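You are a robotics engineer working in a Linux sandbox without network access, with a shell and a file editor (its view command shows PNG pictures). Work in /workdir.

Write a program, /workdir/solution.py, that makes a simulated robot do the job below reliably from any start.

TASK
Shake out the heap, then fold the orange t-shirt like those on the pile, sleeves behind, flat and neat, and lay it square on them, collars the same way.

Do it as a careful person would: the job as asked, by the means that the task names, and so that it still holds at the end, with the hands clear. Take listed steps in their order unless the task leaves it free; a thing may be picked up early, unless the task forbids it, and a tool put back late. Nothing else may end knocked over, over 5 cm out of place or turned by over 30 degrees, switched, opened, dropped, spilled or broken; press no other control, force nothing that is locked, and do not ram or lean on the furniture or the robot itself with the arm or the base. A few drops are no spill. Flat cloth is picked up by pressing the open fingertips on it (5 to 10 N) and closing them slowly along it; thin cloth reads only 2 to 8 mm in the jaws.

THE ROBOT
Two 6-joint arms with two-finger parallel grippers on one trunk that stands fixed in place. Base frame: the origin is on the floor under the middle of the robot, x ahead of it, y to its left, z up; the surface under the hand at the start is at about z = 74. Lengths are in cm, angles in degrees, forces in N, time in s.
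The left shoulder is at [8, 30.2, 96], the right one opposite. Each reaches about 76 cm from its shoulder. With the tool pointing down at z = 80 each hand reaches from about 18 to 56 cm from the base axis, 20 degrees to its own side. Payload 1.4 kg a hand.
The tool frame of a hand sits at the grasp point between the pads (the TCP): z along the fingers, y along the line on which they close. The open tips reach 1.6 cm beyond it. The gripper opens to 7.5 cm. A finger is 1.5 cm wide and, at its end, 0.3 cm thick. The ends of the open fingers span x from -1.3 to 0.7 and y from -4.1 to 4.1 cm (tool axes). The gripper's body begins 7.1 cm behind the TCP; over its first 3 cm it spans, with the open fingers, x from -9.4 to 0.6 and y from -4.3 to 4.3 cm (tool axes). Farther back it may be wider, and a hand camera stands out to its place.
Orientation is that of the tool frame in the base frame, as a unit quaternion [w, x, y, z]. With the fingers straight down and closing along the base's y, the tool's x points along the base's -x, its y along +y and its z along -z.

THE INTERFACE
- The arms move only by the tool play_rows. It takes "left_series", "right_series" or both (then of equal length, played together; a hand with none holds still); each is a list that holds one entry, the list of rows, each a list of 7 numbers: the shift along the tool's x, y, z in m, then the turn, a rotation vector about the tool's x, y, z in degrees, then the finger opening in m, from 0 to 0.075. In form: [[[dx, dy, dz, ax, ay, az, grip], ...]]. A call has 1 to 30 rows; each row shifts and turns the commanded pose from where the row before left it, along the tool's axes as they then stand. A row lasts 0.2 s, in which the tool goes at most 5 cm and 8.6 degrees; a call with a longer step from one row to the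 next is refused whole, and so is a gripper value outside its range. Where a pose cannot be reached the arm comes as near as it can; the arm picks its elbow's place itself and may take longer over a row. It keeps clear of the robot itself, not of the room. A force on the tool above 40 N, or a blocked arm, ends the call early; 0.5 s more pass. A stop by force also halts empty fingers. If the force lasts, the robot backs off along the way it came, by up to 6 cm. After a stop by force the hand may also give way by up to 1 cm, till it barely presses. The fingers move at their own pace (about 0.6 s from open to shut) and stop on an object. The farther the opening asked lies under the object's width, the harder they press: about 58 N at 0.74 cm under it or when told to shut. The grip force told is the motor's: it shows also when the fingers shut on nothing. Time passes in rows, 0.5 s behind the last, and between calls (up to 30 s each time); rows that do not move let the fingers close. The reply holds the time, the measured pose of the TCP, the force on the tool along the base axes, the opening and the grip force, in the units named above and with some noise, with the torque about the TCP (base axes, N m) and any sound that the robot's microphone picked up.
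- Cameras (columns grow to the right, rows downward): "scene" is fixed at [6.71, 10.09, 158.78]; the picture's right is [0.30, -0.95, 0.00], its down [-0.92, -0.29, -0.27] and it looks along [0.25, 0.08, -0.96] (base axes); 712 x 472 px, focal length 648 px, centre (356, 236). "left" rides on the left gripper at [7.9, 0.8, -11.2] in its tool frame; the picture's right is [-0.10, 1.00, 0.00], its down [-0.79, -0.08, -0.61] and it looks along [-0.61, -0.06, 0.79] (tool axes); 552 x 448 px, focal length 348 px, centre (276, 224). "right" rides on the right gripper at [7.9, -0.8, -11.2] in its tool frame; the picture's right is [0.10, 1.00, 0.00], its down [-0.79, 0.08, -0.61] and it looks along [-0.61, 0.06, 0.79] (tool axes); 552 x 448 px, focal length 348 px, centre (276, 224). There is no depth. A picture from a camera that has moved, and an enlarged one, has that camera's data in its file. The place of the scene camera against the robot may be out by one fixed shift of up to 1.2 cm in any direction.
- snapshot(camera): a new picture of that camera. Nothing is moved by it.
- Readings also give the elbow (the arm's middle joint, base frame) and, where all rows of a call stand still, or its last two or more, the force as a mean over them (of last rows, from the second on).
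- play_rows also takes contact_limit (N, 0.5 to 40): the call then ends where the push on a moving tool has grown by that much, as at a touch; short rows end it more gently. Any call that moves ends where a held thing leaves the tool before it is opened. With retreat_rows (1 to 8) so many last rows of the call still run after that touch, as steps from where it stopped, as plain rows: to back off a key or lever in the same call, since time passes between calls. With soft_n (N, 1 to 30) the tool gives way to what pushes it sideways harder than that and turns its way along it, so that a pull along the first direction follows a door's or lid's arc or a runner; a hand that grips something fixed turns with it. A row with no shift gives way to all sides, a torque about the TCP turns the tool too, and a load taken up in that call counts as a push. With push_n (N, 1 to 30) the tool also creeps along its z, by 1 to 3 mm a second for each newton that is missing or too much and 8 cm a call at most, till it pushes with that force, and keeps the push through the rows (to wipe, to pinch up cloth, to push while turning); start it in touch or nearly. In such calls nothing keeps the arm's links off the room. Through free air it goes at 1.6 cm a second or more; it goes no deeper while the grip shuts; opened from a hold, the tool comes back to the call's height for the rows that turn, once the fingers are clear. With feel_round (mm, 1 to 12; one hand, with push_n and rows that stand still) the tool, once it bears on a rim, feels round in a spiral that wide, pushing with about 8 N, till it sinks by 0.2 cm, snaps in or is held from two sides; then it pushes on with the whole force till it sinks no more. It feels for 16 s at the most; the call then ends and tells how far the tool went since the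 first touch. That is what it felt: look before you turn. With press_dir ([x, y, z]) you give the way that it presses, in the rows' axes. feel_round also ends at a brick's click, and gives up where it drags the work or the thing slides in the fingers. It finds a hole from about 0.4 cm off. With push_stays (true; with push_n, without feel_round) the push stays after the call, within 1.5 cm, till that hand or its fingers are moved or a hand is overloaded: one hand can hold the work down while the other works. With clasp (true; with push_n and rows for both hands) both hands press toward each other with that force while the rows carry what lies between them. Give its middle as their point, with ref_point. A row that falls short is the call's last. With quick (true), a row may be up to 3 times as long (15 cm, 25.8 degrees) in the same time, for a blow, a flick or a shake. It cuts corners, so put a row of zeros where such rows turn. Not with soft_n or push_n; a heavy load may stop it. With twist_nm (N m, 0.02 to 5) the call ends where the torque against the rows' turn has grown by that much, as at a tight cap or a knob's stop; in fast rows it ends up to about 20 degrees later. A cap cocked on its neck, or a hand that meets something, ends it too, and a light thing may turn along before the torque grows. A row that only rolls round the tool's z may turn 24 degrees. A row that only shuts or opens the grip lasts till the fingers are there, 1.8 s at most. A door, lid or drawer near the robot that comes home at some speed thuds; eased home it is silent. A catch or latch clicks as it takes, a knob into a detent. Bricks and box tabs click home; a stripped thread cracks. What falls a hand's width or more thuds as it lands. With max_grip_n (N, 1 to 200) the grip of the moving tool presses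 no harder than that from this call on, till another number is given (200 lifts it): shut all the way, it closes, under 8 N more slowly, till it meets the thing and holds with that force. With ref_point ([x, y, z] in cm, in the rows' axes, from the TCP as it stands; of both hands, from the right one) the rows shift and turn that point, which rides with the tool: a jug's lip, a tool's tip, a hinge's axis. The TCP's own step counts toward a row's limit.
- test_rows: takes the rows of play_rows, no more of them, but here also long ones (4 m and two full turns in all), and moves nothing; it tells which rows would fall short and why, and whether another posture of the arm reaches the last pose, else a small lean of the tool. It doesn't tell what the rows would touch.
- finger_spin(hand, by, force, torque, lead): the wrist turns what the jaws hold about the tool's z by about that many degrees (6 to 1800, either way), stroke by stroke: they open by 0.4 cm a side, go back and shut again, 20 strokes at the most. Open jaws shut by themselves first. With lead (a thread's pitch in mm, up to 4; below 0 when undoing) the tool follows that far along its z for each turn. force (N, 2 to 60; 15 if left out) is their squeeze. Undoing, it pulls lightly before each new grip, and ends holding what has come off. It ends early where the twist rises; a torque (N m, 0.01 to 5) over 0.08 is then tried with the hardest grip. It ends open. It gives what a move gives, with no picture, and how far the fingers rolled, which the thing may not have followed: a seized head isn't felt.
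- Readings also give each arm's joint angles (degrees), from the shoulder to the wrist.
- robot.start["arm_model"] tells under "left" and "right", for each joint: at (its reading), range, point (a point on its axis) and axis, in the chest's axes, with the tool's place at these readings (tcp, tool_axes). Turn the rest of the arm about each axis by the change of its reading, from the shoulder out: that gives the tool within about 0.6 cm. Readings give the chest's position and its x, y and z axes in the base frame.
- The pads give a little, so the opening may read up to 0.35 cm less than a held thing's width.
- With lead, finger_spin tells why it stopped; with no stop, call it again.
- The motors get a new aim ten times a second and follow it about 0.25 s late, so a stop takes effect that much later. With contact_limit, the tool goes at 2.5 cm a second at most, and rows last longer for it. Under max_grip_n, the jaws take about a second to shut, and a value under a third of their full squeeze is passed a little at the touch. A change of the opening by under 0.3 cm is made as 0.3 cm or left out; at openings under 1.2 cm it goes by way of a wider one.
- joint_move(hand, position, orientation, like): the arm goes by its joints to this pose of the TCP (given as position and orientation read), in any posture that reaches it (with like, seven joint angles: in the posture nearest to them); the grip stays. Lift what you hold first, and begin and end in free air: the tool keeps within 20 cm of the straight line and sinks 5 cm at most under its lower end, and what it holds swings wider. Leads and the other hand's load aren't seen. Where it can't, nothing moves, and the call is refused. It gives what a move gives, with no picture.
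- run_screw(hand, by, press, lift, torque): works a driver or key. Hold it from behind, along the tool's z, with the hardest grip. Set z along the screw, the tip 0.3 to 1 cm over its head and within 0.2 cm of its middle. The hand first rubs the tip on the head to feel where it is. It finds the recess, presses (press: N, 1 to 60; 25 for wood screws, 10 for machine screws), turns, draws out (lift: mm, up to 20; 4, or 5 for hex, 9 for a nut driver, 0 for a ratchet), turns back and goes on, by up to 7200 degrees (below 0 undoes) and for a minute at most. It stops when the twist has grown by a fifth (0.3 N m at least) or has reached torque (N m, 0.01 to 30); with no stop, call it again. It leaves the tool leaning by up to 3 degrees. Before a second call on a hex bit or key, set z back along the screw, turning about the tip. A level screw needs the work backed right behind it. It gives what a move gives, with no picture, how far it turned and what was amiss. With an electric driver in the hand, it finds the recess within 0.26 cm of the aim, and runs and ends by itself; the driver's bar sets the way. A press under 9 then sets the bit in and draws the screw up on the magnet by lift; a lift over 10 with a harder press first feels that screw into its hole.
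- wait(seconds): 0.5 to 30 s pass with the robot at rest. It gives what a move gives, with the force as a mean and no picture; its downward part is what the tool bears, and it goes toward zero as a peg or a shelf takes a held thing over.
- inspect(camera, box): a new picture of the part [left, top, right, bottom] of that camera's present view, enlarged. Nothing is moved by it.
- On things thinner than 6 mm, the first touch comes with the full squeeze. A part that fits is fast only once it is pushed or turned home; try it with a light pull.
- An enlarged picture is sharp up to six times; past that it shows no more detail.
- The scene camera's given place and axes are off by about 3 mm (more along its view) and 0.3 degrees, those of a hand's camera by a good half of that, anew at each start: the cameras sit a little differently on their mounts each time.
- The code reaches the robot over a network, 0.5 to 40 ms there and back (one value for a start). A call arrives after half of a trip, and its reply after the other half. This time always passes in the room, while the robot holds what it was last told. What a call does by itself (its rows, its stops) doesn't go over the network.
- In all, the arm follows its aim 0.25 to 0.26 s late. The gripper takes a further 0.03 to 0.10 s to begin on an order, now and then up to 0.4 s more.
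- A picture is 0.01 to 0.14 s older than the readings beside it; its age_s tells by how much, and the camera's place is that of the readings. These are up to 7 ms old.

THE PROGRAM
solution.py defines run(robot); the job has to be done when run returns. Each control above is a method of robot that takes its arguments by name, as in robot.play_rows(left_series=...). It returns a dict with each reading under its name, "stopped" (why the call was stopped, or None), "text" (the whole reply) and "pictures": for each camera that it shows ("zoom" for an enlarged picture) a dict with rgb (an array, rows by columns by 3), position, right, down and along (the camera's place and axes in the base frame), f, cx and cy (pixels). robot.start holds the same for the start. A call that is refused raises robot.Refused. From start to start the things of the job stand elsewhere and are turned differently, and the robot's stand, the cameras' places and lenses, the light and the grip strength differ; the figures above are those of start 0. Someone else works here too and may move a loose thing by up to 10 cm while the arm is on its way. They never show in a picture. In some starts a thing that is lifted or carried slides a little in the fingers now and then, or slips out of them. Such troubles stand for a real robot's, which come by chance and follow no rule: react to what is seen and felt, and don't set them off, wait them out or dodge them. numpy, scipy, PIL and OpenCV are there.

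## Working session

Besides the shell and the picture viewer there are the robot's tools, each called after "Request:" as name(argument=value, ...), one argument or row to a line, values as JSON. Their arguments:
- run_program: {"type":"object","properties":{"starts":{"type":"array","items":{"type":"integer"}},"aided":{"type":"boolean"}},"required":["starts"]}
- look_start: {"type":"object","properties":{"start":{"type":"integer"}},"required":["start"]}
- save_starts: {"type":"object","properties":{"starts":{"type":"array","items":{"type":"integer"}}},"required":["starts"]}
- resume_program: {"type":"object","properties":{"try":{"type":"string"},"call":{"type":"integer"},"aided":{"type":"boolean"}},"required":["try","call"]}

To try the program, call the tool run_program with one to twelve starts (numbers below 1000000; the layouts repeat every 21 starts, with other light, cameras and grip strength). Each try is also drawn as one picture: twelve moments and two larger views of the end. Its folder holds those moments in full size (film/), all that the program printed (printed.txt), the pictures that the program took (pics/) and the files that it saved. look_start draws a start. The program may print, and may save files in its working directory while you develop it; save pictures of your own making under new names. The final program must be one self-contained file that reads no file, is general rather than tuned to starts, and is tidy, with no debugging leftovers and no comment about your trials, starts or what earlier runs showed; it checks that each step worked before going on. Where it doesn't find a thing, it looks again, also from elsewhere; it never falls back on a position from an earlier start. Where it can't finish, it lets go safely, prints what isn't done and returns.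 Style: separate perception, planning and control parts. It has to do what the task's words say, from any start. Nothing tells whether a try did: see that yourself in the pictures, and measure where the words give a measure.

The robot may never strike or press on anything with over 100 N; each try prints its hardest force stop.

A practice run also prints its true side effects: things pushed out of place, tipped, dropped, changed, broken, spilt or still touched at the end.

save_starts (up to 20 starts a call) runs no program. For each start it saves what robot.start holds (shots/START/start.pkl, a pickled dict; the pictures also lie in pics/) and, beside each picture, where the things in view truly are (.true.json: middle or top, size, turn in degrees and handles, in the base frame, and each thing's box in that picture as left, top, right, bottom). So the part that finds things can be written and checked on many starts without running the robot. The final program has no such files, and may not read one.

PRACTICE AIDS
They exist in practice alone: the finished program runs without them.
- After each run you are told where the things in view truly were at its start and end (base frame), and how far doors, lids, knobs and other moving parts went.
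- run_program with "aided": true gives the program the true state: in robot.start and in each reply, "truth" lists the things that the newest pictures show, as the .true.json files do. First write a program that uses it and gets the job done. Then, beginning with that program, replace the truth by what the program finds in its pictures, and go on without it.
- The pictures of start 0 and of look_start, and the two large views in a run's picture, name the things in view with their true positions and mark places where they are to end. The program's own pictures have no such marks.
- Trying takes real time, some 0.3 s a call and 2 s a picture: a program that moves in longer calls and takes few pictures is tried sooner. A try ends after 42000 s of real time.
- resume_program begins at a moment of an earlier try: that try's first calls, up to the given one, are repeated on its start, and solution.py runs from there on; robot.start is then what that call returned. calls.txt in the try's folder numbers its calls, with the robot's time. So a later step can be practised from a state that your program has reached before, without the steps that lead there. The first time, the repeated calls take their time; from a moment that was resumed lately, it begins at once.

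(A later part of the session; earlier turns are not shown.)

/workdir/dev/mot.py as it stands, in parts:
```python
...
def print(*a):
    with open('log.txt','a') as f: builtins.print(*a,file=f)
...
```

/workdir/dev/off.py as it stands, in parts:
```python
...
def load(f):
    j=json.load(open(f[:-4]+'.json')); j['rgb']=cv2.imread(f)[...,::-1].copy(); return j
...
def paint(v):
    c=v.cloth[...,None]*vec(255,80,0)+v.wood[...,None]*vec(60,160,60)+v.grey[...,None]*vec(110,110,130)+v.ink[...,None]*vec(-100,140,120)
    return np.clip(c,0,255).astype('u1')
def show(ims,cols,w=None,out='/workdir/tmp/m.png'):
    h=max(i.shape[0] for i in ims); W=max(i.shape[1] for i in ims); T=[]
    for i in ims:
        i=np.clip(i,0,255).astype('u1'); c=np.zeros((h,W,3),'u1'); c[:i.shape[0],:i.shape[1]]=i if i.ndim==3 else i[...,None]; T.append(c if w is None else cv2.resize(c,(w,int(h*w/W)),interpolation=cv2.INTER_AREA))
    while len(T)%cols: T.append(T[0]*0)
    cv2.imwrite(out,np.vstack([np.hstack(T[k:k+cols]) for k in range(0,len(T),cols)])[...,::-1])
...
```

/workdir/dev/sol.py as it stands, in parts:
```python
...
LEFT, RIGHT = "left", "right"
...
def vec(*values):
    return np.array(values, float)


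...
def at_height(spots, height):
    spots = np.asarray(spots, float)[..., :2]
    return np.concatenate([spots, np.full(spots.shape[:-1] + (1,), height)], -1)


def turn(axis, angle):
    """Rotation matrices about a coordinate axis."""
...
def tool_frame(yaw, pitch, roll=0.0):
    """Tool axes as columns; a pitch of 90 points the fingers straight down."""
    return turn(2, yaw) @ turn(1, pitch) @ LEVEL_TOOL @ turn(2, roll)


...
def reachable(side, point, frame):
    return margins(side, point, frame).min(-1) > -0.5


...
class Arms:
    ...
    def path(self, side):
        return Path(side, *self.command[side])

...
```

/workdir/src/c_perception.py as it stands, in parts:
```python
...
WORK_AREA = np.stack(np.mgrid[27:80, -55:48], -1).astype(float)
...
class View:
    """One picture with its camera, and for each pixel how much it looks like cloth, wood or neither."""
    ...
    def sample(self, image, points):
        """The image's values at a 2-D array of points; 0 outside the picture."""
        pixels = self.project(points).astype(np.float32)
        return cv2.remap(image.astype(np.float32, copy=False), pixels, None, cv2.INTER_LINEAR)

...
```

Request:
run_program(
  starts=[0,1,3,6,9,10,16,17,18,19,20,26],
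  aided=true,
)

```text
start 0: the program ran to its end; ended at 67 s after 58 calls; force stops 0; side effects: none; picture: runs/031_start0/film.png
truly, at the start (base frame, cm): orange t-shirt middle [32.4, 16.4, 78.6], its own corners (two of the hem, then the upper outer ends) [[42.2, 12.1, 74.2], [39.0, 14.0, 74.1], [42.0, 20.3, 77.0], [41.9, 18.9, 74.4]], the middle of its top edge [26.6, 18.5, 81.9], 12% lying open
truly, at the end (base frame, cm): orange t-shirt middle [32.4, 16.4, 78.6], its own corners (two of the hem, then the upper outer ends) [[42.2, 12.1, 74.2], [39.0, 14.0, 74.1], [42.0, 20.3, 77.0], [41.9, 18.9, 74.4]], the middle of its top edge [26.6, 18.5, 81.9], 12% lying open; folded orange t-shirt middle [47.3, -41.8, 77.9], turned -126.0 degrees; folded orange t-shirt middle [45.9, -41.0, 76.0], turned -121.0 degrees; shirt board middle [45.5, -39.6, 74.5], turned -111.0 degrees

start 1: the program ran to its end; ended at 12 s after 21 calls; force stops 0; side effects: none; picture: runs/031_start1/film.png
truly, at the start (base frame, cm): orange t-shirt middle [32.4, 16.4, 78.6], its own corners (two of the hem, then the upper outer ends) [[42.2, 12.1, 74.2], [39.0, 14.0, 74.1], [42.0, 20.3, 77.0], [41.9, 18.9, 74.4]], the middle of its top edge [26.6, 18.5, 81.9], 12% lying open; folded orange t-shirt middle [45.9, -33.7, 77.9], turned -79.0 degrees; folded orange t-shirt middle [45.2, -33.2, 76.0], turned -82.0 degrees
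truly, at the end (base frame, cm): orange t-shirt middle [32.4, 16.4, 78.6], its own corners (two of the hem, then the upper outer ends) [[42.2, 12.1, 74.2], [39.0, 14.0, 74.1], [42.0, 20.3, 77.0], [41.9, 18.9, 74.4]], the middle of its top edge [26.6, 18.5, 81.9], 12% lying open; folded orange t-shirt middle [45.9, -33.7, 77.9], turned -79.0 degrees; folded orange t-shirt middle [45.2, -33.2, 76.0], turned -82.0 degrees; shirt board middle [45.7, -33.5, 74.5], turned -80.0 degrees

start 3: the program ran to its end; ended at 27 s after 27 calls; force stops 0; side effects: promo pile was pushed out of place; shirt board was pushed out of place; picture: runs/031_start3/film.png
truly, at the start (base frame, cm): orange t-shirt middle [31.4, 23.5, 78.1], its own corners (two of the hem, then the upper outer ends) [[21.9, 22.2, 74.9], [32.2, 25.7, 74.1], [22.7, 12.8, 74.8], [23.8, 29.9, 74.1]], the middle of its top edge [42.0, 20.1, 74.4], 12% lying open; folded orange t-shirt middle [49.6, -30.2, 77.9], turned -73.0 degrees; folded orange t-shirt middle [48.8, -29.8, 76.0], turned -76.0 degrees; shirt board middle [49.4, -30.0, 74.5], turned -75.0 degrees
truly, at the end (base frame, cm): orange t-shirt middle [31.4, 23.5, 78.1], its own corners (two of the hem, then the upper outer ends) [[21.9, 22.2, 74.9], [32.2, 25.7, 74.1], [22.7, 12.8, 74.8], [23.8, 29.9, 74.1]], the middle of its top edge [42.0, 20.1, 74.4], 12% lying open; folded orange t-shirt middle [48.9, -37.3, 77.9], turned -140.0 degrees; shirt board middle [45.1, -23.2, 74.5], turned -94.0 degrees; folded orange t-shirt middle [50.4, -34.8, 76.0], turned -135.0 degrees

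start 6: the program ran to its end; ended at 29 s after 27 calls; force stops 0; side effects: none; picture: runs/031_start6/film.png
truly, at the start (base frame, cm): orange t-shirt middle [31.4, 18.5, 78.1], its own corners (two of the hem, then the upper outer ends) [[21.9, 17.2, 74.9], [32.3, 20.7, 74.1], [22.7, 7.8, 74.8], [23.9, 24.9, 74.1]], the middle of its top edge [42.0, 15.0, 74.4], 12% lying open
truly, at the end (base frame, cm): orange t-shirt middle [31.4, 18.5, 78.1], its own corners (two of the hem, then the upper outer ends) [[21.9, 17.2, 74.9], [32.3, 20.7, 74.1], [22.7, 7.8, 74.8], [23.9, 24.9, 74.1]], the middle of its top edge [42.0, 15.0, 74.4], 12% lying open; folded orange t-shirt middle [49.4, -34.8, 77.9], turned -140.0 degrees; folded orange t-shirt middle [50.6, -32.7, 76.0], turned -132.0 degrees; shirt board middle [50.9, -34.4, 74.5], turned -102.0 degrees

start 9: the program ran to its end; ended at 11 s after 15 calls; force stops 0; side effects: none; picture: runs/031_start9/film.png
truly, at the start (base frame, cm): orange t-shirt middle [31.6, 17.6, 78.6], its own corners (two of the hem, then the upper outer ends) [[21.8, 21.9, 74.2], [25.0, 20.0, 74.1], [22.0, 13.7, 77.0], [22.1, 15.1, 74.4]], the middle of its top edge [37.4, 15.5, 81.9], 12% lying open; folded orange t-shirt middle [49.4, -35.4, 77.9], turned -109.0 degrees; folded orange t-shirt middle [49.0, -34.6, 76.0], turned -111.0 degrees; shirt board middle [49.4, -35.1, 74.5], turned -110.0 degrees
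truly, at the end (base frame, cm): orange t-shirt middle [31.6, 17.6, 78.6], its own corners (two of the hem, then the upper outer ends) [[21.8, 21.9, 74.2], [25.0, 20.0, 74.1], [22.0, 13.7, 77.0], [22.1, 15.1, 74.4]], the middle of its top edge [37.4, 15.5, 81.9], 12% lying open

start 10: the program ran to its end; ended at 65 s after 49 calls; force stops 0; side effects: promo pile was pushed out of place; promo pile was pushed out of place; picture: runs/031_start10/film.png
truly, at the start (base frame, cm): orange t-shirt middle [37.6, 20.5, 78.1], its own corners (two of the hem, then the upper outer ends) [[47.1, 21.8, 74.9], [36.8, 18.3, 74.1], [46.3, 31.2, 74.8], [45.2, 14.1, 74.1]], the middle of its top edge [27.0, 23.9, 74.4], 12% lying open; folded orange t-shirt middle [58.8, -26.4, 77.9], turned -70.0 degrees; folded orange t-shirt middle [58.1, -26.1, 76.0], turned -72.0 degrees; shirt board middle [58.6, -26.3, 74.5], turned -71.0 degrees
truly, at the end (base frame, cm): orange t-shirt middle [37.6, 20.5, 78.1], its own corners (two of the hem, then the upper outer ends) [[47.1, 21.8, 74.9], [36.8, 18.3, 74.1], [46.3, 31.2, 74.8], [45.2, 14.1, 74.1]], the middle of its top edge [27.0, 23.9, 74.4], 12% lying open; folded orange t-shirt middle [39.0, -35.2, 77.9], turned 137.0 degrees; folded orange t-shirt middle [51.3, -37.8, 76.0], turned -147.0 degrees; shirt board middle [57.2, -25.1, 74.5], turned -82.0 degrees

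start 16: the program ran to its end; ended at 4 s after 8 calls; force stops 0; side effects: none; picture: runs/031_start16/film.png
truly, at the start (base frame, cm): orange t-shirt middle [32.6, 15.5, 78.1], its own corners (two of the hem, then the upper outer ends) [[42.1, 16.8, 74.9], [31.8, 13.3, 74.1], [41.3, 26.2, 74.8], [40.2, 9.1, 74.1]], the middle of its top edge [22.0, 18.9, 74.4], 12% lying open; folded orange t-shirt middle [50.0, -31.1, 77.9], turned -70.0 degrees; folded orange t-shirt middle [49.2, -30.8, 76.0], turned -73.0 degrees; shirt board middle [49.7, -30.9, 74.5], turned -71.0 degrees
truly, at the end (base frame, cm): orange t-shirt middle [32.6, 15.5, 78.1], its own corners (two of the hem, then the upper outer ends) [[42.1, 16.8, 74.9], [31.8, 13.3, 74.1], [41.3, 26.2, 74.8], [40.2, 9.1, 74.1]], the middle of its top edge [22.0, 18.9, 74.4], 12% lying open; folded orange t-shirt middle [50.0, -31.1, 77.9], turned -70.0 degrees; folded orange t-shirt middle [49.2, -30.8, 76.0], turned -73.0 degrees; shirt board middle [49.7, -30.9, 74.5], turned -71.0 degrees

start 17: the program ran to its end; ended at 65 s after 42 calls; force stops 0; side effects: promo pile was pushed out of place; picture: runs/031_start17/film.png
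truly, at the start (base frame, cm): orange t-shirt middle [27.6, 20.5, 78.1], its own corners (two of the hem, then the upper outer ends) [[37.1, 21.8, 74.9], [26.8, 18.3, 74.1], [36.3, 31.2, 74.8], [35.2, 14.1, 74.1]], the middle of its top edge [17.0, 23.9, 74.4], 12% lying open
truly, at the end (base frame, cm): orange t-shirt middle [27.6, 20.5, 78.1], its own corners (two of the hem, then the upper outer ends) [[37.1, 21.8, 74.9], [26.8, 18.3, 74.1], [36.3, 31.2, 74.8], [35.2, 14.1, 74.1]], the middle of its top edge [17.0, 23.9, 74.4], 12% lying open; folded orange t-shirt middle [51.0, -40.0, 77.9], turned -154.0 degrees; folded orange t-shirt middle [46.8, -38.1, 76.0], turned -133.0 degrees; shirt board middle [44.0, -35.1, 74.5], turned -98.0 degrees

start 18: the program ran to its end; ended at 12 s after 19 calls; force stops 0; side effects: none; picture: runs/031_start18/film.png
truly, at the start (base frame, cm): orange t-shirt middle [27.6, 15.5, 78.1], its own corners (two of the hem, then the upper outer ends) [[37.1, 16.8, 74.9], [26.8, 13.3, 74.1], [36.3, 26.2, 74.8], [35.2, 9.1, 74.1]], the middle of its top edge [17.0, 18.9, 74.4], 12% lying open
truly, at the end (base frame, cm): orange t-shirt middle [27.6, 15.5, 78.1], its own corners (two of the hem, then the upper outer ends) [[37.1, 16.8, 74.9], [26.8, 13.3, 74.1], [36.3, 26.2, 74.8], [35.2, 9.1, 74.1]], the middle of its top edge [17.0, 18.9, 74.4], 12% lying open; folded orange t-shirt middle [39.6, -36.6, 77.9], turned -77.0 degrees; folded orange t-shirt middle [38.8, -36.2, 76.0], turned -80.0 degrees; shirt board middle [39.4, -36.4, 74.5], turned -78.0 degrees

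start 19: the program ran to its end; ended at 12 s after 16 calls; force stops 0; side effects: none; picture: runs/031_start19/film.png
truly, at the start (base frame, cm): orange t-shirt middle [31.4, 23.5, 78.1], its own corners (two of the hem, then the upper outer ends) [[21.9, 22.2, 74.9], [32.3, 25.7, 74.1], [22.8, 12.8, 74.8], [23.9, 29.9, 74.1]], the middle of its top edge [42.0, 20.0, 74.4], 12% lying open; folded orange t-shirt middle [46.1, -31.6, 77.9], turned -66.0 degrees; folded orange t-shirt middle [45.4, -31.3, 76.0], turned -68.0 degrees; shirt board middle [45.9, -31.4, 74.5], turned -67.0 degrees
truly, at the end (base frame, cm): orange t-shirt middle [31.4, 23.5, 78.1], its own corners (two of the hem, then the upper outer ends) [[21.9, 22.2, 74.9], [32.3, 25.7, 74.1], [22.8, 12.8, 74.8], [23.9, 29.9, 74.1]], the middle of its top edge [42.0, 20.0, 74.4], 12% lying open

start 20: the program ran to its end; ended at 64 s after 42 calls; force stops 0; side effects: none; picture: runs/031_start20/film.png
truly, at the start (base frame, cm): orange t-shirt middle [32.4, 16.4, 78.6], its own corners (two of the hem, then the upper outer ends) [[42.2, 12.1, 74.2], [39.0, 14.0, 74.1], [42.0, 20.3, 77.0], [41.9, 18.9, 74.4]], the middle of its top edge [26.6, 18.5, 81.9], 12% lying open
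truly, at the end (base frame, cm): orange t-shirt middle [32.4, 16.4, 78.6], its own corners (two of the hem, then the upper outer ends) [[42.2, 12.1, 74.2], [39.0, 14.0, 74.1], [42.0, 20.3, 77.0], [41.9, 18.9, 74.4]], the middle of its top edge [26.6, 18.5, 81.9], 12% lying open; folded orange t-shirt middle [50.1, -37.4, 77.9], turned -155.0 degrees; folded orange t-shirt middle [48.1, -37.0, 76.0], turned -129.0 degrees; shirt board middle [47.9, -34.6, 74.5], turned -101.0 degrees

start 26: the program ran to its end; ended at 43 s after 45 calls; force stops 0; side effects: promo pile was pushed out of place; promo pile was pushed out of place; picture: runs/031_start26/film.png
truly, at the start (base frame, cm): orange t-shirt middle [27.6, 20.5, 78.1], its own corners (two of the hem, then the upper outer ends) [[37.1, 21.8, 74.9], [26.8, 18.3, 74.1], [36.3, 31.2, 74.8], [35.2, 14.1, 74.1]], the middle of its top edge [17.0, 23.9, 74.4], 12% lying open; folded orange t-shirt middle [46.4, -31.7, 77.9], turned -77.0 degrees; folded orange t-shirt middle [45.7, -31.3, 76.0], turned -79.0 degrees; shirt board middle [46.2, -31.5, 74.5], turned -78.0 degrees
truly, at the end (base frame, cm): orange t-shirt middle [27.6, 20.5, 78.1], its own corners (two of the hem, then the upper outer ends) [[37.1, 21.8, 74.9], [26.8, 18.3, 74.1], [36.3, 31.2, 74.8], [35.2, 14.1, 74.1]], the middle of its top edge [17.0, 23.9, 74.4], 12% lying open; folded orange t-shirt middle [52.4, -38.0, 77.9], turned -149.0 degrees; folded orange t-shirt middle [51.9, -31.2, 76.0], turned -119.0 degrees; shirt board middle [46.4, -31.2, 74.5], turned -80.0 degrees
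```

```bash
cd /workdir; for s in 1 9 16 18 19 3 6; do echo "== $s"; grep -E "TROUBLE|CRASH|WARN|!|pile \(|lettering" runs/031_start$s/log.txt | cut -c1-260; done; echo; grep -v see runs/031_start0/log.txt | head -22 | cut -c1-220; grep slide runs/031_start26/log.txt | head -3| cut -c1-220
```

```text
== 1
   lettering 0.39 0.28
   pile (42.1,-33.8,8.6) 0.48
   lettering 0.42 0.53
   pile (45.4,-33.4,-171.9) 0.54
   lettering 0.21 0.43
   pile (39.4,-34.1,-172.1) 0.52
TROUBLE the pile was not found
== 9
   lettering 0.0 0.08
   pile (20.5,18.0,161.8) 0.2
   lettering 0.0 0.08
   pile (20.5,18.0,161.8) 0.2
   lettering 0.0 0.08
   pile (20.5,18.0,161.8) 0.2
TROUBLE the pile was not found
== 16
   lettering 0.6 0.63
   pile (46.9,-32.1,-161.5) 0.77
TROUBLE the pile is out of reach
== 18
   lettering 0.18 0.19
   pile (34.6,-38.0,-168.8) 0.28
   lettering 0.19 0.2
   pile (34.6,-37.8,-169.2) 0.35
   lettering 0.07 0.22
   pile (27.8,-38.9,-170.0) 0.28
TROUBLE the pile was not found
== 19
   lettering 0.0 0.14
   pile (20.0,22.1,-148.5) 0.2
   lettering 0.0 0.14
   pile (20.0,22.1,-148.5) 0.2
   lettering 0.0 0.14
   pile (20.0,22.1,-148.5) 0.2
TROUBLE the pile was not found
== 3
   lettering 0.64 0.46
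   pile (48.8,-29.5,14.3) 0.66
   pile (45.0,-30.3,-51.9) 0.46
   lettering 0.21 0.13
   pile (44.4,-30.5,-54.9) 0.51
   lettering 0.21 0.16
   pile (43.7,-30.7,-56.0) 0.53
TROUBLE the pile was not found
== 6
   lettering 0.38 0.35
   pile (50.9,-35.8,-11.4) 0.56
   lettering 0.48 0.36
   pile (50.6,-35.7,-11.0) 0.62
   pile (49.7,-35.2,-45.8) 0.49
   lettering 0.45 0.46
   pile (49.7,-35.1,135.2) 0.52
   lettering 0.45 0.46
   pile (49.5,-35.0,135.8) 0.54
TROUBLE the pile was not found

#1 [travel<locate_pile] 2s t=2.2 | l [ 16.8  51.3 104. ] e[-0.4  0.1 -0. ] 1d F[-1 -2 -4] g0.0 | r [ 17.1 -51.5 103.3] e[-0.1 -0.3 -0.7] 3d F[ 1 -2  3] g0.0
#3 [travel<look_at<locate_pile] 2s t=3.6 | r [ 27.6 -36.3 103.8] e[ 0.5 -0.  -0.2] 1d F[ 3 -2  2] g0.0
#6 [travel<look_at<locate_pile] 2s t=5.0 | r [ 45.5 -27.2 104.1] e[0.2 0.3 0.1] 1d F[-5 -2 -5] g0.0
   lettering 0.3 0.03
   pile (46.6,-38.9,-20.5) 0.58
#8 [travel<look_at<locate_pile] 4s t=7.2 | r [ 26.6 -39.1 104.5] e[0.6 0.  0.5] 0d F[2 0 2] g0.0
#10 [travel<look_at<locate_pile] 2s t=8.4 | r [ 45. -33. 104.] e[-0.7  0.3  0. ] 1d F[-6  1 -4] g0.0
   lettering 0.36 0.1
   pile (46.4,-38.9,-20.4) 0.63
#13 [travel<slide_pile<move_pile] 6s t=13.7 | l [ 39.8 -15.3  77. ] e[-0.8  0.8 -0.4] 2d F[ 0 -1  1] g0.0 | r [ 27.1 -52.2  78. ] e[-0.4  0.4  0.6] 2d F[0 1 1] g0.0
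#14 [slide_pile<move_pile] 5s t=17.5 | l [ 49.9 -17.9  79.2] e[4.8 0.5 4.5] 9d F[4 3 5] g0.0 | r [ 28.1 -32.1  77.9] e[-2.6 -0.8 -1.4] 7d F[-3 -7 -3] g0.0
#15 [slide_pile<move_pile] 2s t=19.4 | l [ 55.4 -13.9  86.2] e[-0.1 -0.2 -1.7] 1d F[ 0  0 -2] g0.0 | r [ 24.4 -33.   87.7] e[ 0.7 -0.3 -0.7] 2d F[ 1  1 -1] g0.0
#16 [travel<locate_pile<move_pile] 2s t=22.6 | l [ 18.1  52.  104. ] e[ 0.9  0.8 -0. ] 3d F[2 2 3] g0.0 | r [ 17.8 -51.1 103.4] e[ 0.6  0.1 -0.6] 1d F[ 1  1 -3] g0.0
#18 [travel<look_at<locate_pile] 1s t=23.8 | r [ 27.1 -37.7 104. ] e[ 0.4 -0.2 -0. ] 1d F[ 3 -1  3] g0.0
#21 [travel<look_at<locate_pile] 2s t=25.1 | r [ 44.2 -29.5 104.1] e[-0.4 -0.   0.1] 1d F[-4  1 -3] g0.0
   pile (47.2,-37.3,-54.5) 0.57
#24 [travel<look_at<locate_pile] 2s t=26.8 | r [ 26.6 -38.1 104.5] e[0.2 0.2 0.5] 1d F[3 0 2] g0.0
#26 [travel<look_at<locate_pile] 1s t=28.1 | r [ 46.1 -32.  103.5] e[-0.  -0.3 -0.5] 0d F[-6  1 -5] g0.0
   lettering 0.35 0.12
   pile (46.6,-37.5,-56.5) 0.62
#29 [travel<slide_pile<move_pile] 7s t=33.7 | l [ 54.  -15.1  77.2] e[-0.6  0.2  0.1] 2d F[ 1 -1  0] g0.0 | r [ 22.6 -36.9  77.9] e[-0.8  0.7  0.5] 3d F[0 0 1] g0.0
#30 [slide_pile<move_pile] 4s t=37.3 | l [ 35.3 -24.1  80.4] e[-0.5  0.5 -1.5] 2d F[ 4 -6 -2] g0.0 | r [ 28.8 -44.1  79. ] e[-0.1  0.5  1. ] 1d F[-2  4  4] g0.0
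#10 [travel<slide_pile<move_pile] 6s t=8.8 | l [ 27.2 -14.9  77. ] e[-0.5  0.8 -0.4] 3d F[0 0 1] g0.0 | r [ 34.6 -53.   78.1] e[-0.8  0.6  0.7] 2d F[0 0 1] g0.0
#11 [slide_pile<move_pile] 6s t=13.2 | l [ 50.2 -17.1  78.5] e[5.2 1.3 3.8] 9d F[-2 10  6] g0.0 | r [ 28.6 -32.6  78. ] e[-2.1 -1.2 -1.4] 7d F[-3 -6 -1] g0.0
#12 [slide_pile<move_pile] 3s t=15.1 | l [ 55.4 -14.2  86.5] e[-0.1 -0.4 -1.5] 1d F[ 0  0 -2] g0.0 | r [ 24.5 -33.   88. ] e[ 0.8 -0.3 -0.4] 2d F[ 0  3 -2] g0.0
```

View /workdir/runs/031_start0/film.png

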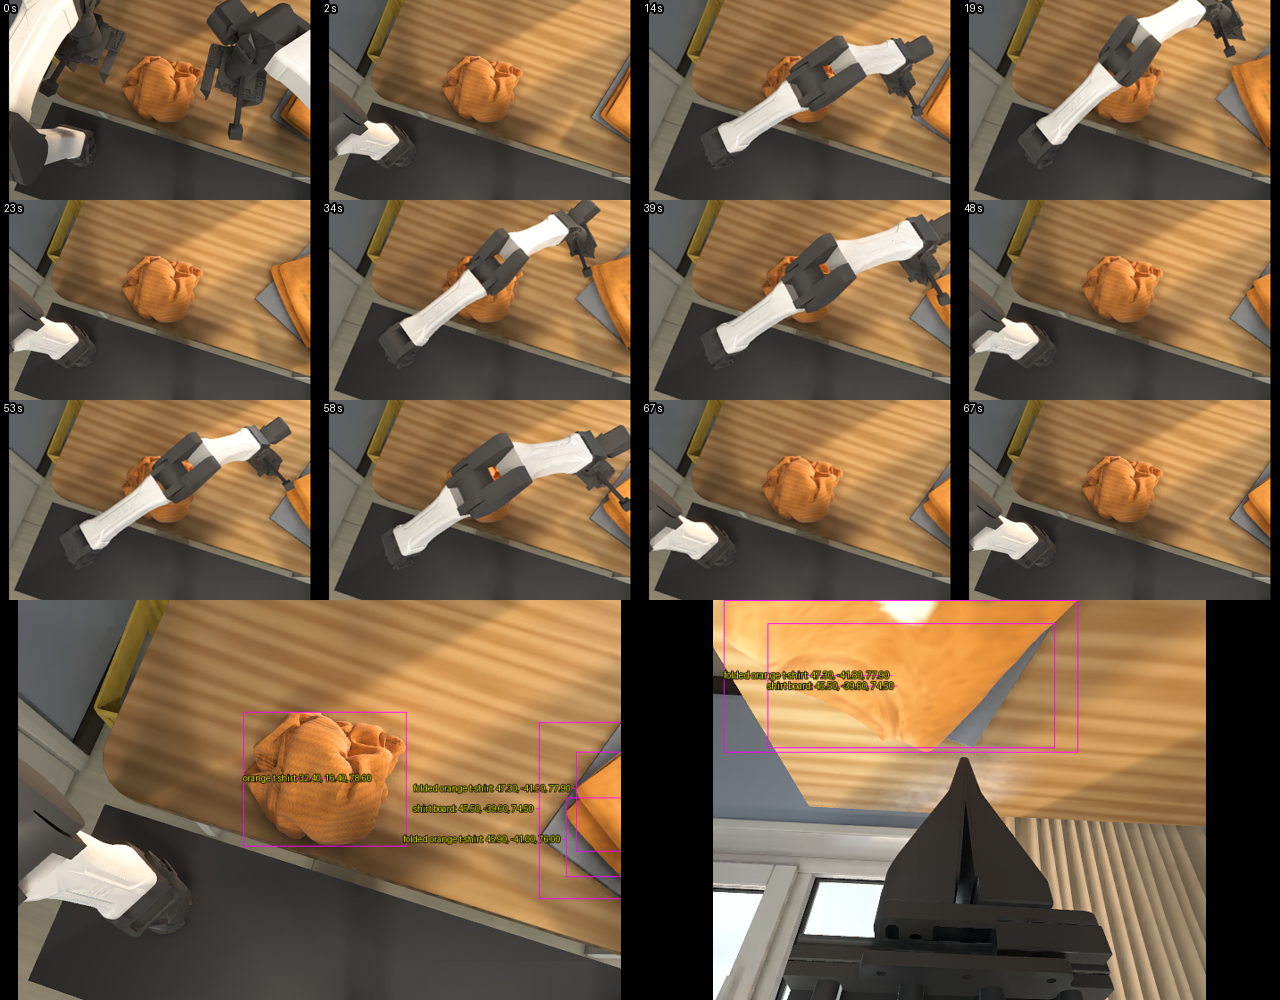

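```bash
cd /workdir && cat >> dev/off.py <<'E'
def run_views(run):
    "the Views of a dev run, with their records"
    out=[]
    for r in pickle.load(open(f'/workdir/runs/{run}/views.pkl','rb')):
        f=f"/workdir/runs/{run}/pics/{r['call']:03d}_{'zoom' if r['zoom'] else r['camera']}.png"
        r['load']=(lambda f=f,r=r,wood='run': View(load(f),r['hand'],r['wood'] if isinstance(wood,str) else wood)); r['file']=f; out.append(r)
    return out
E
cat > tmp/t5.py <<'E'
import sys; sys.path.insert(0,'/workdir/dev')
from off import *
ims=[]
for s in (9,18,1,16):
    R=[r for r in run_views(f'031_start{s}')]; R=[r for r in R if r['camera']=='right'][:3]
    for r in R:
        v=r['load'](); print(s,r['call'],r['zoom'],np.round(r['wood']*100) if r['wood'] is not None else None); ims+=[v.rgb,paint(v)]
show(ims,6,300)
E
rm -f tmp/m.png; python3 tmp/t5.py
```

```text
9 5 False [26. 40.]
9 7 False [26. 40.]
9 9 False [26. 40.]
18 5 False [29. 45.]
18 6 True [29. 45.]
18 8 False [29. 45.]
1 5 False [29. 43.]
1 6 True [29. 43.]
1 8 False [29. 43.]
16 5 False [28. 44.]
16 7 False [28. 44.]
16 8 True [28. 44.]
```

View /workdir/tmp/m.png

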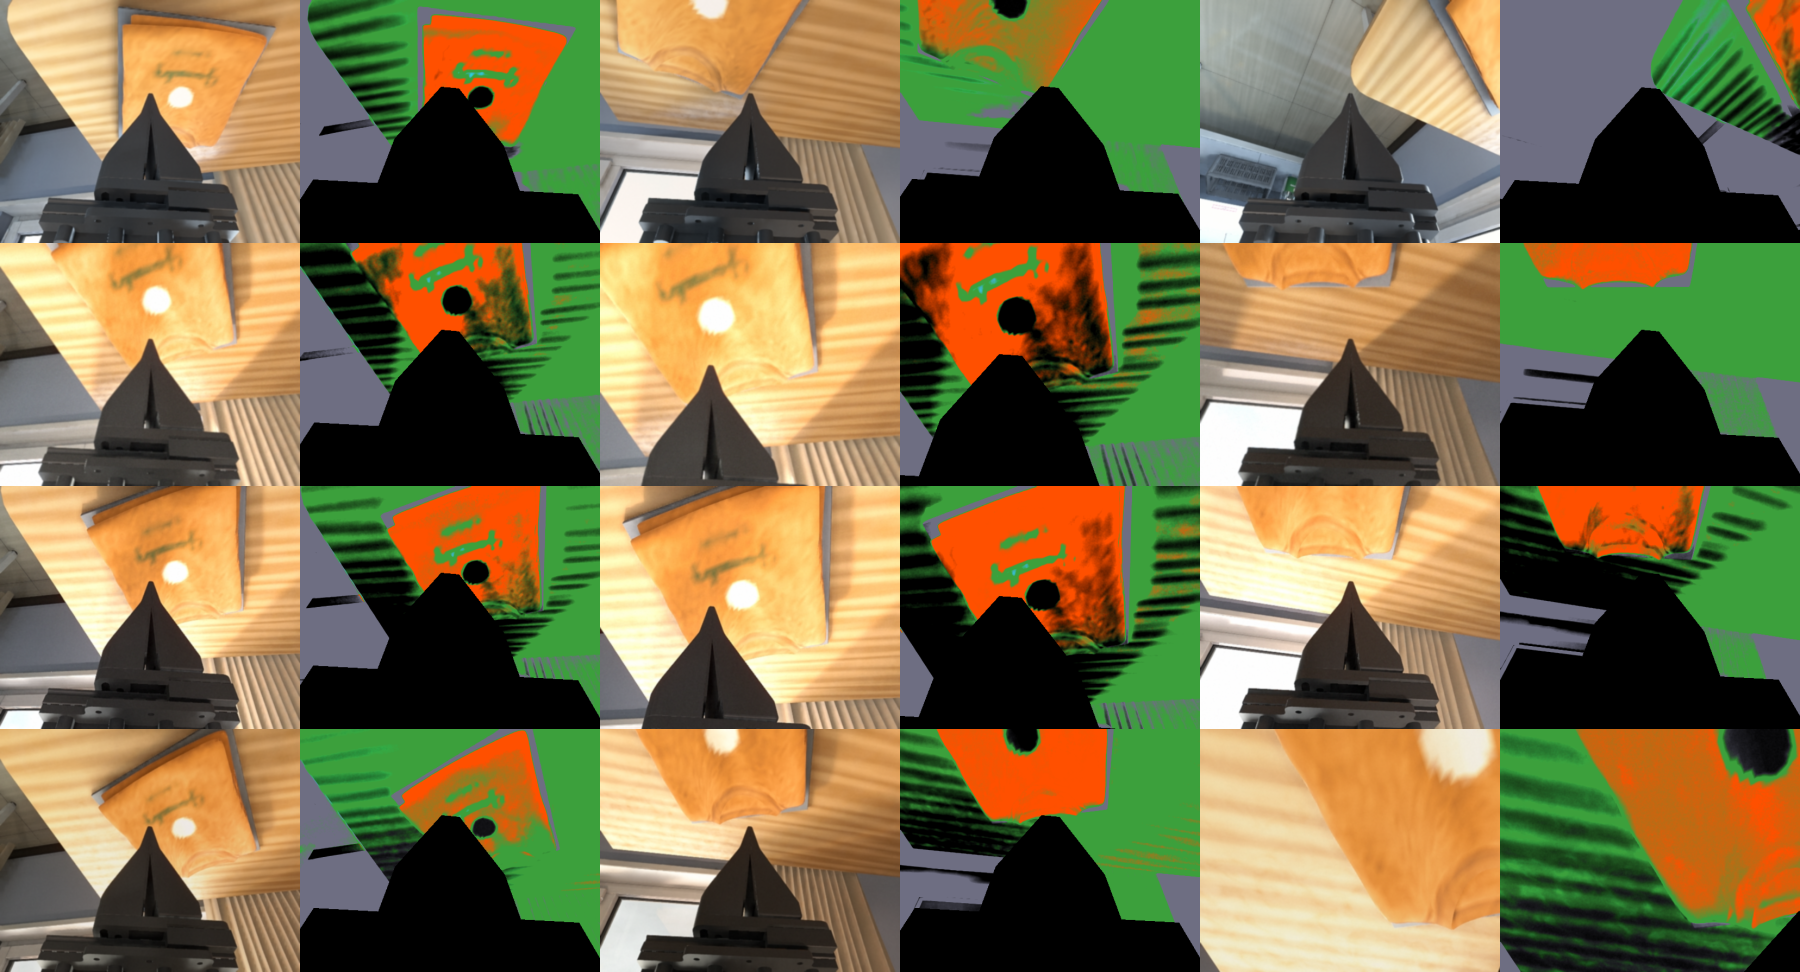

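```bash
cd /workdir && cat > tmp/t6.py <<'E'
import sys; sys.path.insert(0,'/workdir/dev')
from off import *
for d in sorted(glob.glob('runs/031_*')):
    R=run_views(d[5:]); out=''
    for a,b in list(zip(R,R[1:]))[:9]:
        if b['zoom']:
            A,B=a['load'](),b['load'](); p=at_height(WORK_AREA,74); m=(B.sample(B.free,p)>.99)&(A.sample(A.free,p)>.99)
            out+=f" {a['camera'][0]} {np.median(A.sample(A.rgb[...,1],p)[m]):.0f}>{np.median(B.sample(B.rgb[...,1],p)[m]):.0f}"
    print(d,out)
for z in (98,104,110,116,122):
    print(z,[ (r,int(min([t for t in range(-30,70,2) if reachable(RIGHT,vec(6+r,-30,z),turn(1,-t)@tool_frame(80,90))] or [99]))) for r in (18,22,26,30,36,42,48,54)])
E
python3 tmp/t6.py
```

```text
Traceback (most recent call last):
  File "/workdir/tmp/t6.py", line 7, in <module>
    A,B=a['load'](),b['load'](); p=at_height(WORK_AREA,74); m=(B.sample(B.free,p)>.99)&(A.sample(A.free,p)>.99)
        ~~~~~~~~~^^
  File "/workdir/dev/off.py", line 46, in <lambda>
    r['load']=(lambda f=f,r=r,wood='run': View(load(f),r['hand'],r['wood'] if isinstance(wood,str) else wood)); r['file']=f; out.append(r)
                                               ~~~~^^^
  File "/workdir/dev/off.py", line 6, in load
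    j=json.load(open(f[:-4]+'.json')); j['rgb']=cv2.imread(f)[...,::-1].copy(); return j
                ~~~~^^^^^^^^^^^^^^^^
FileNotFoundError: [Errno 2] No such file or directory: '/workdir/runs/031_start0/pics/011_right.json'
```

```bash
cd /workdir && ls runs/031_start0/pics | grep png | head -20 | xargs; grep see runs/031_start0/log.txt | cut -c1-22 | head -12 | xargs; head -16 runs/031_start0/calls.txt | cut -c1-100; du -sh runs; df -h /workdir | tail -1
```

```text
000_left.png 000_right.png 000_scene.png 002_scene.png 004_right.png 005_zoom.png 007_right.png 010_right.png 012_right.png 013_zoom.png 020_scene.png 022_right.png 023_zoom.png 025_right.png 026_zoom.png 028_right.png 031_right.png 032_zoom.png 039_scene.png 041_right.png
#2 see scene T [[42.2, #4 see right #5 see right(zoom) #7 see right #9 see right #11 see right #12 see right(zoom) #17 see scene T [[42.2 #19 see right #20 see right(zoom) #22 see right #23 see right(zoom)
1 2.2 s play_rows
2 2.2 s snapshot
3 3.6 s play_rows
4 3.7 s snapshot
5 3.7 s inspect
6 5.0 s play_rows
7 5.0 s snapshot
8 7.2 s play_rows
9 7.3 s snapshot
10 8.4 s play_rows
11 8.5 s snapshot
12 8.5 s inspect
13 13.7 s play_rows
14 17.5 s play_rows
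15 19.4 s play_rows
16 22.6 s play_rows
550M	runs
/dev/vda        252G  2.1G   80G   3% /
```

```bash
cd /workdir && python3 - <<'E'
s=open('dev/off.py').read()
s=s.replace('''    for r in pickle.load(open(f'/workdir/runs/{run}/views.pkl','rb')):
        f=f"/workdir/runs/{run}/pics/{r['call']:03d}_{'zoom' if r['zoom'] else r['camera']}.png"
''','''    R=pickle.load(open(f'/workdir/runs/{run}/views.pkl','rb')); F=sorted(glob.glob(f'/workdir/runs/{run}/pics/*.png'))
    for r,f in zip(R,F[len(F)-len(R):]):
        assert f.endswith(('zoom' if r['zoom'] else r['camera'])+'.png'),f
''')
open('dev/off.py','w').write(s)
E
python3 tmp/t6.py
```

```text
runs/031_start0  r 171>157 r 190>181 r 175>152
runs/031_start1  s 164>166 r 186>199 r 193>185 r 187>205 r 187>187
runs/031_start10 
runs/031_start16  s 182>185 r 202>195
runs/031_start17 
runs/031_start18  s 187>175 r 188>195 r 203>199 r 201>202
runs/031_start19  s 172>162 r 208>200
runs/031_start20 
runs/031_start26  s 196>165 r 208>190 r 209>191 s 191>161 r 206>164
runs/031_start3  r 206>165 r 204>174
runs/031_start6 
runs/031_start9  s 183>155
98 [(18, -8), (22, -10), (26, -8), (30, -6), (36, -2), (42, 4), (48, 10), (54, 22)]
104 [(18, 10), (22, 8), (26, 6), (30, 6), (36, 8), (42, 12), (48, 18), (54, 28)]
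110 [(18, 28), (22, 22), (26, 20), (30, 18), (36, 20), (42, 22), (48, 28), (54, 38)]
116 [(18, 40), (22, 34), (26, 32), (30, 30), (36, 30), (42, 32), (48, 38), (54, 48)]
122 [(18, 54), (22, 46), (26, 44), (30, 42), (36, 40), (42, 44), (48, 50), (54, 58)]
```

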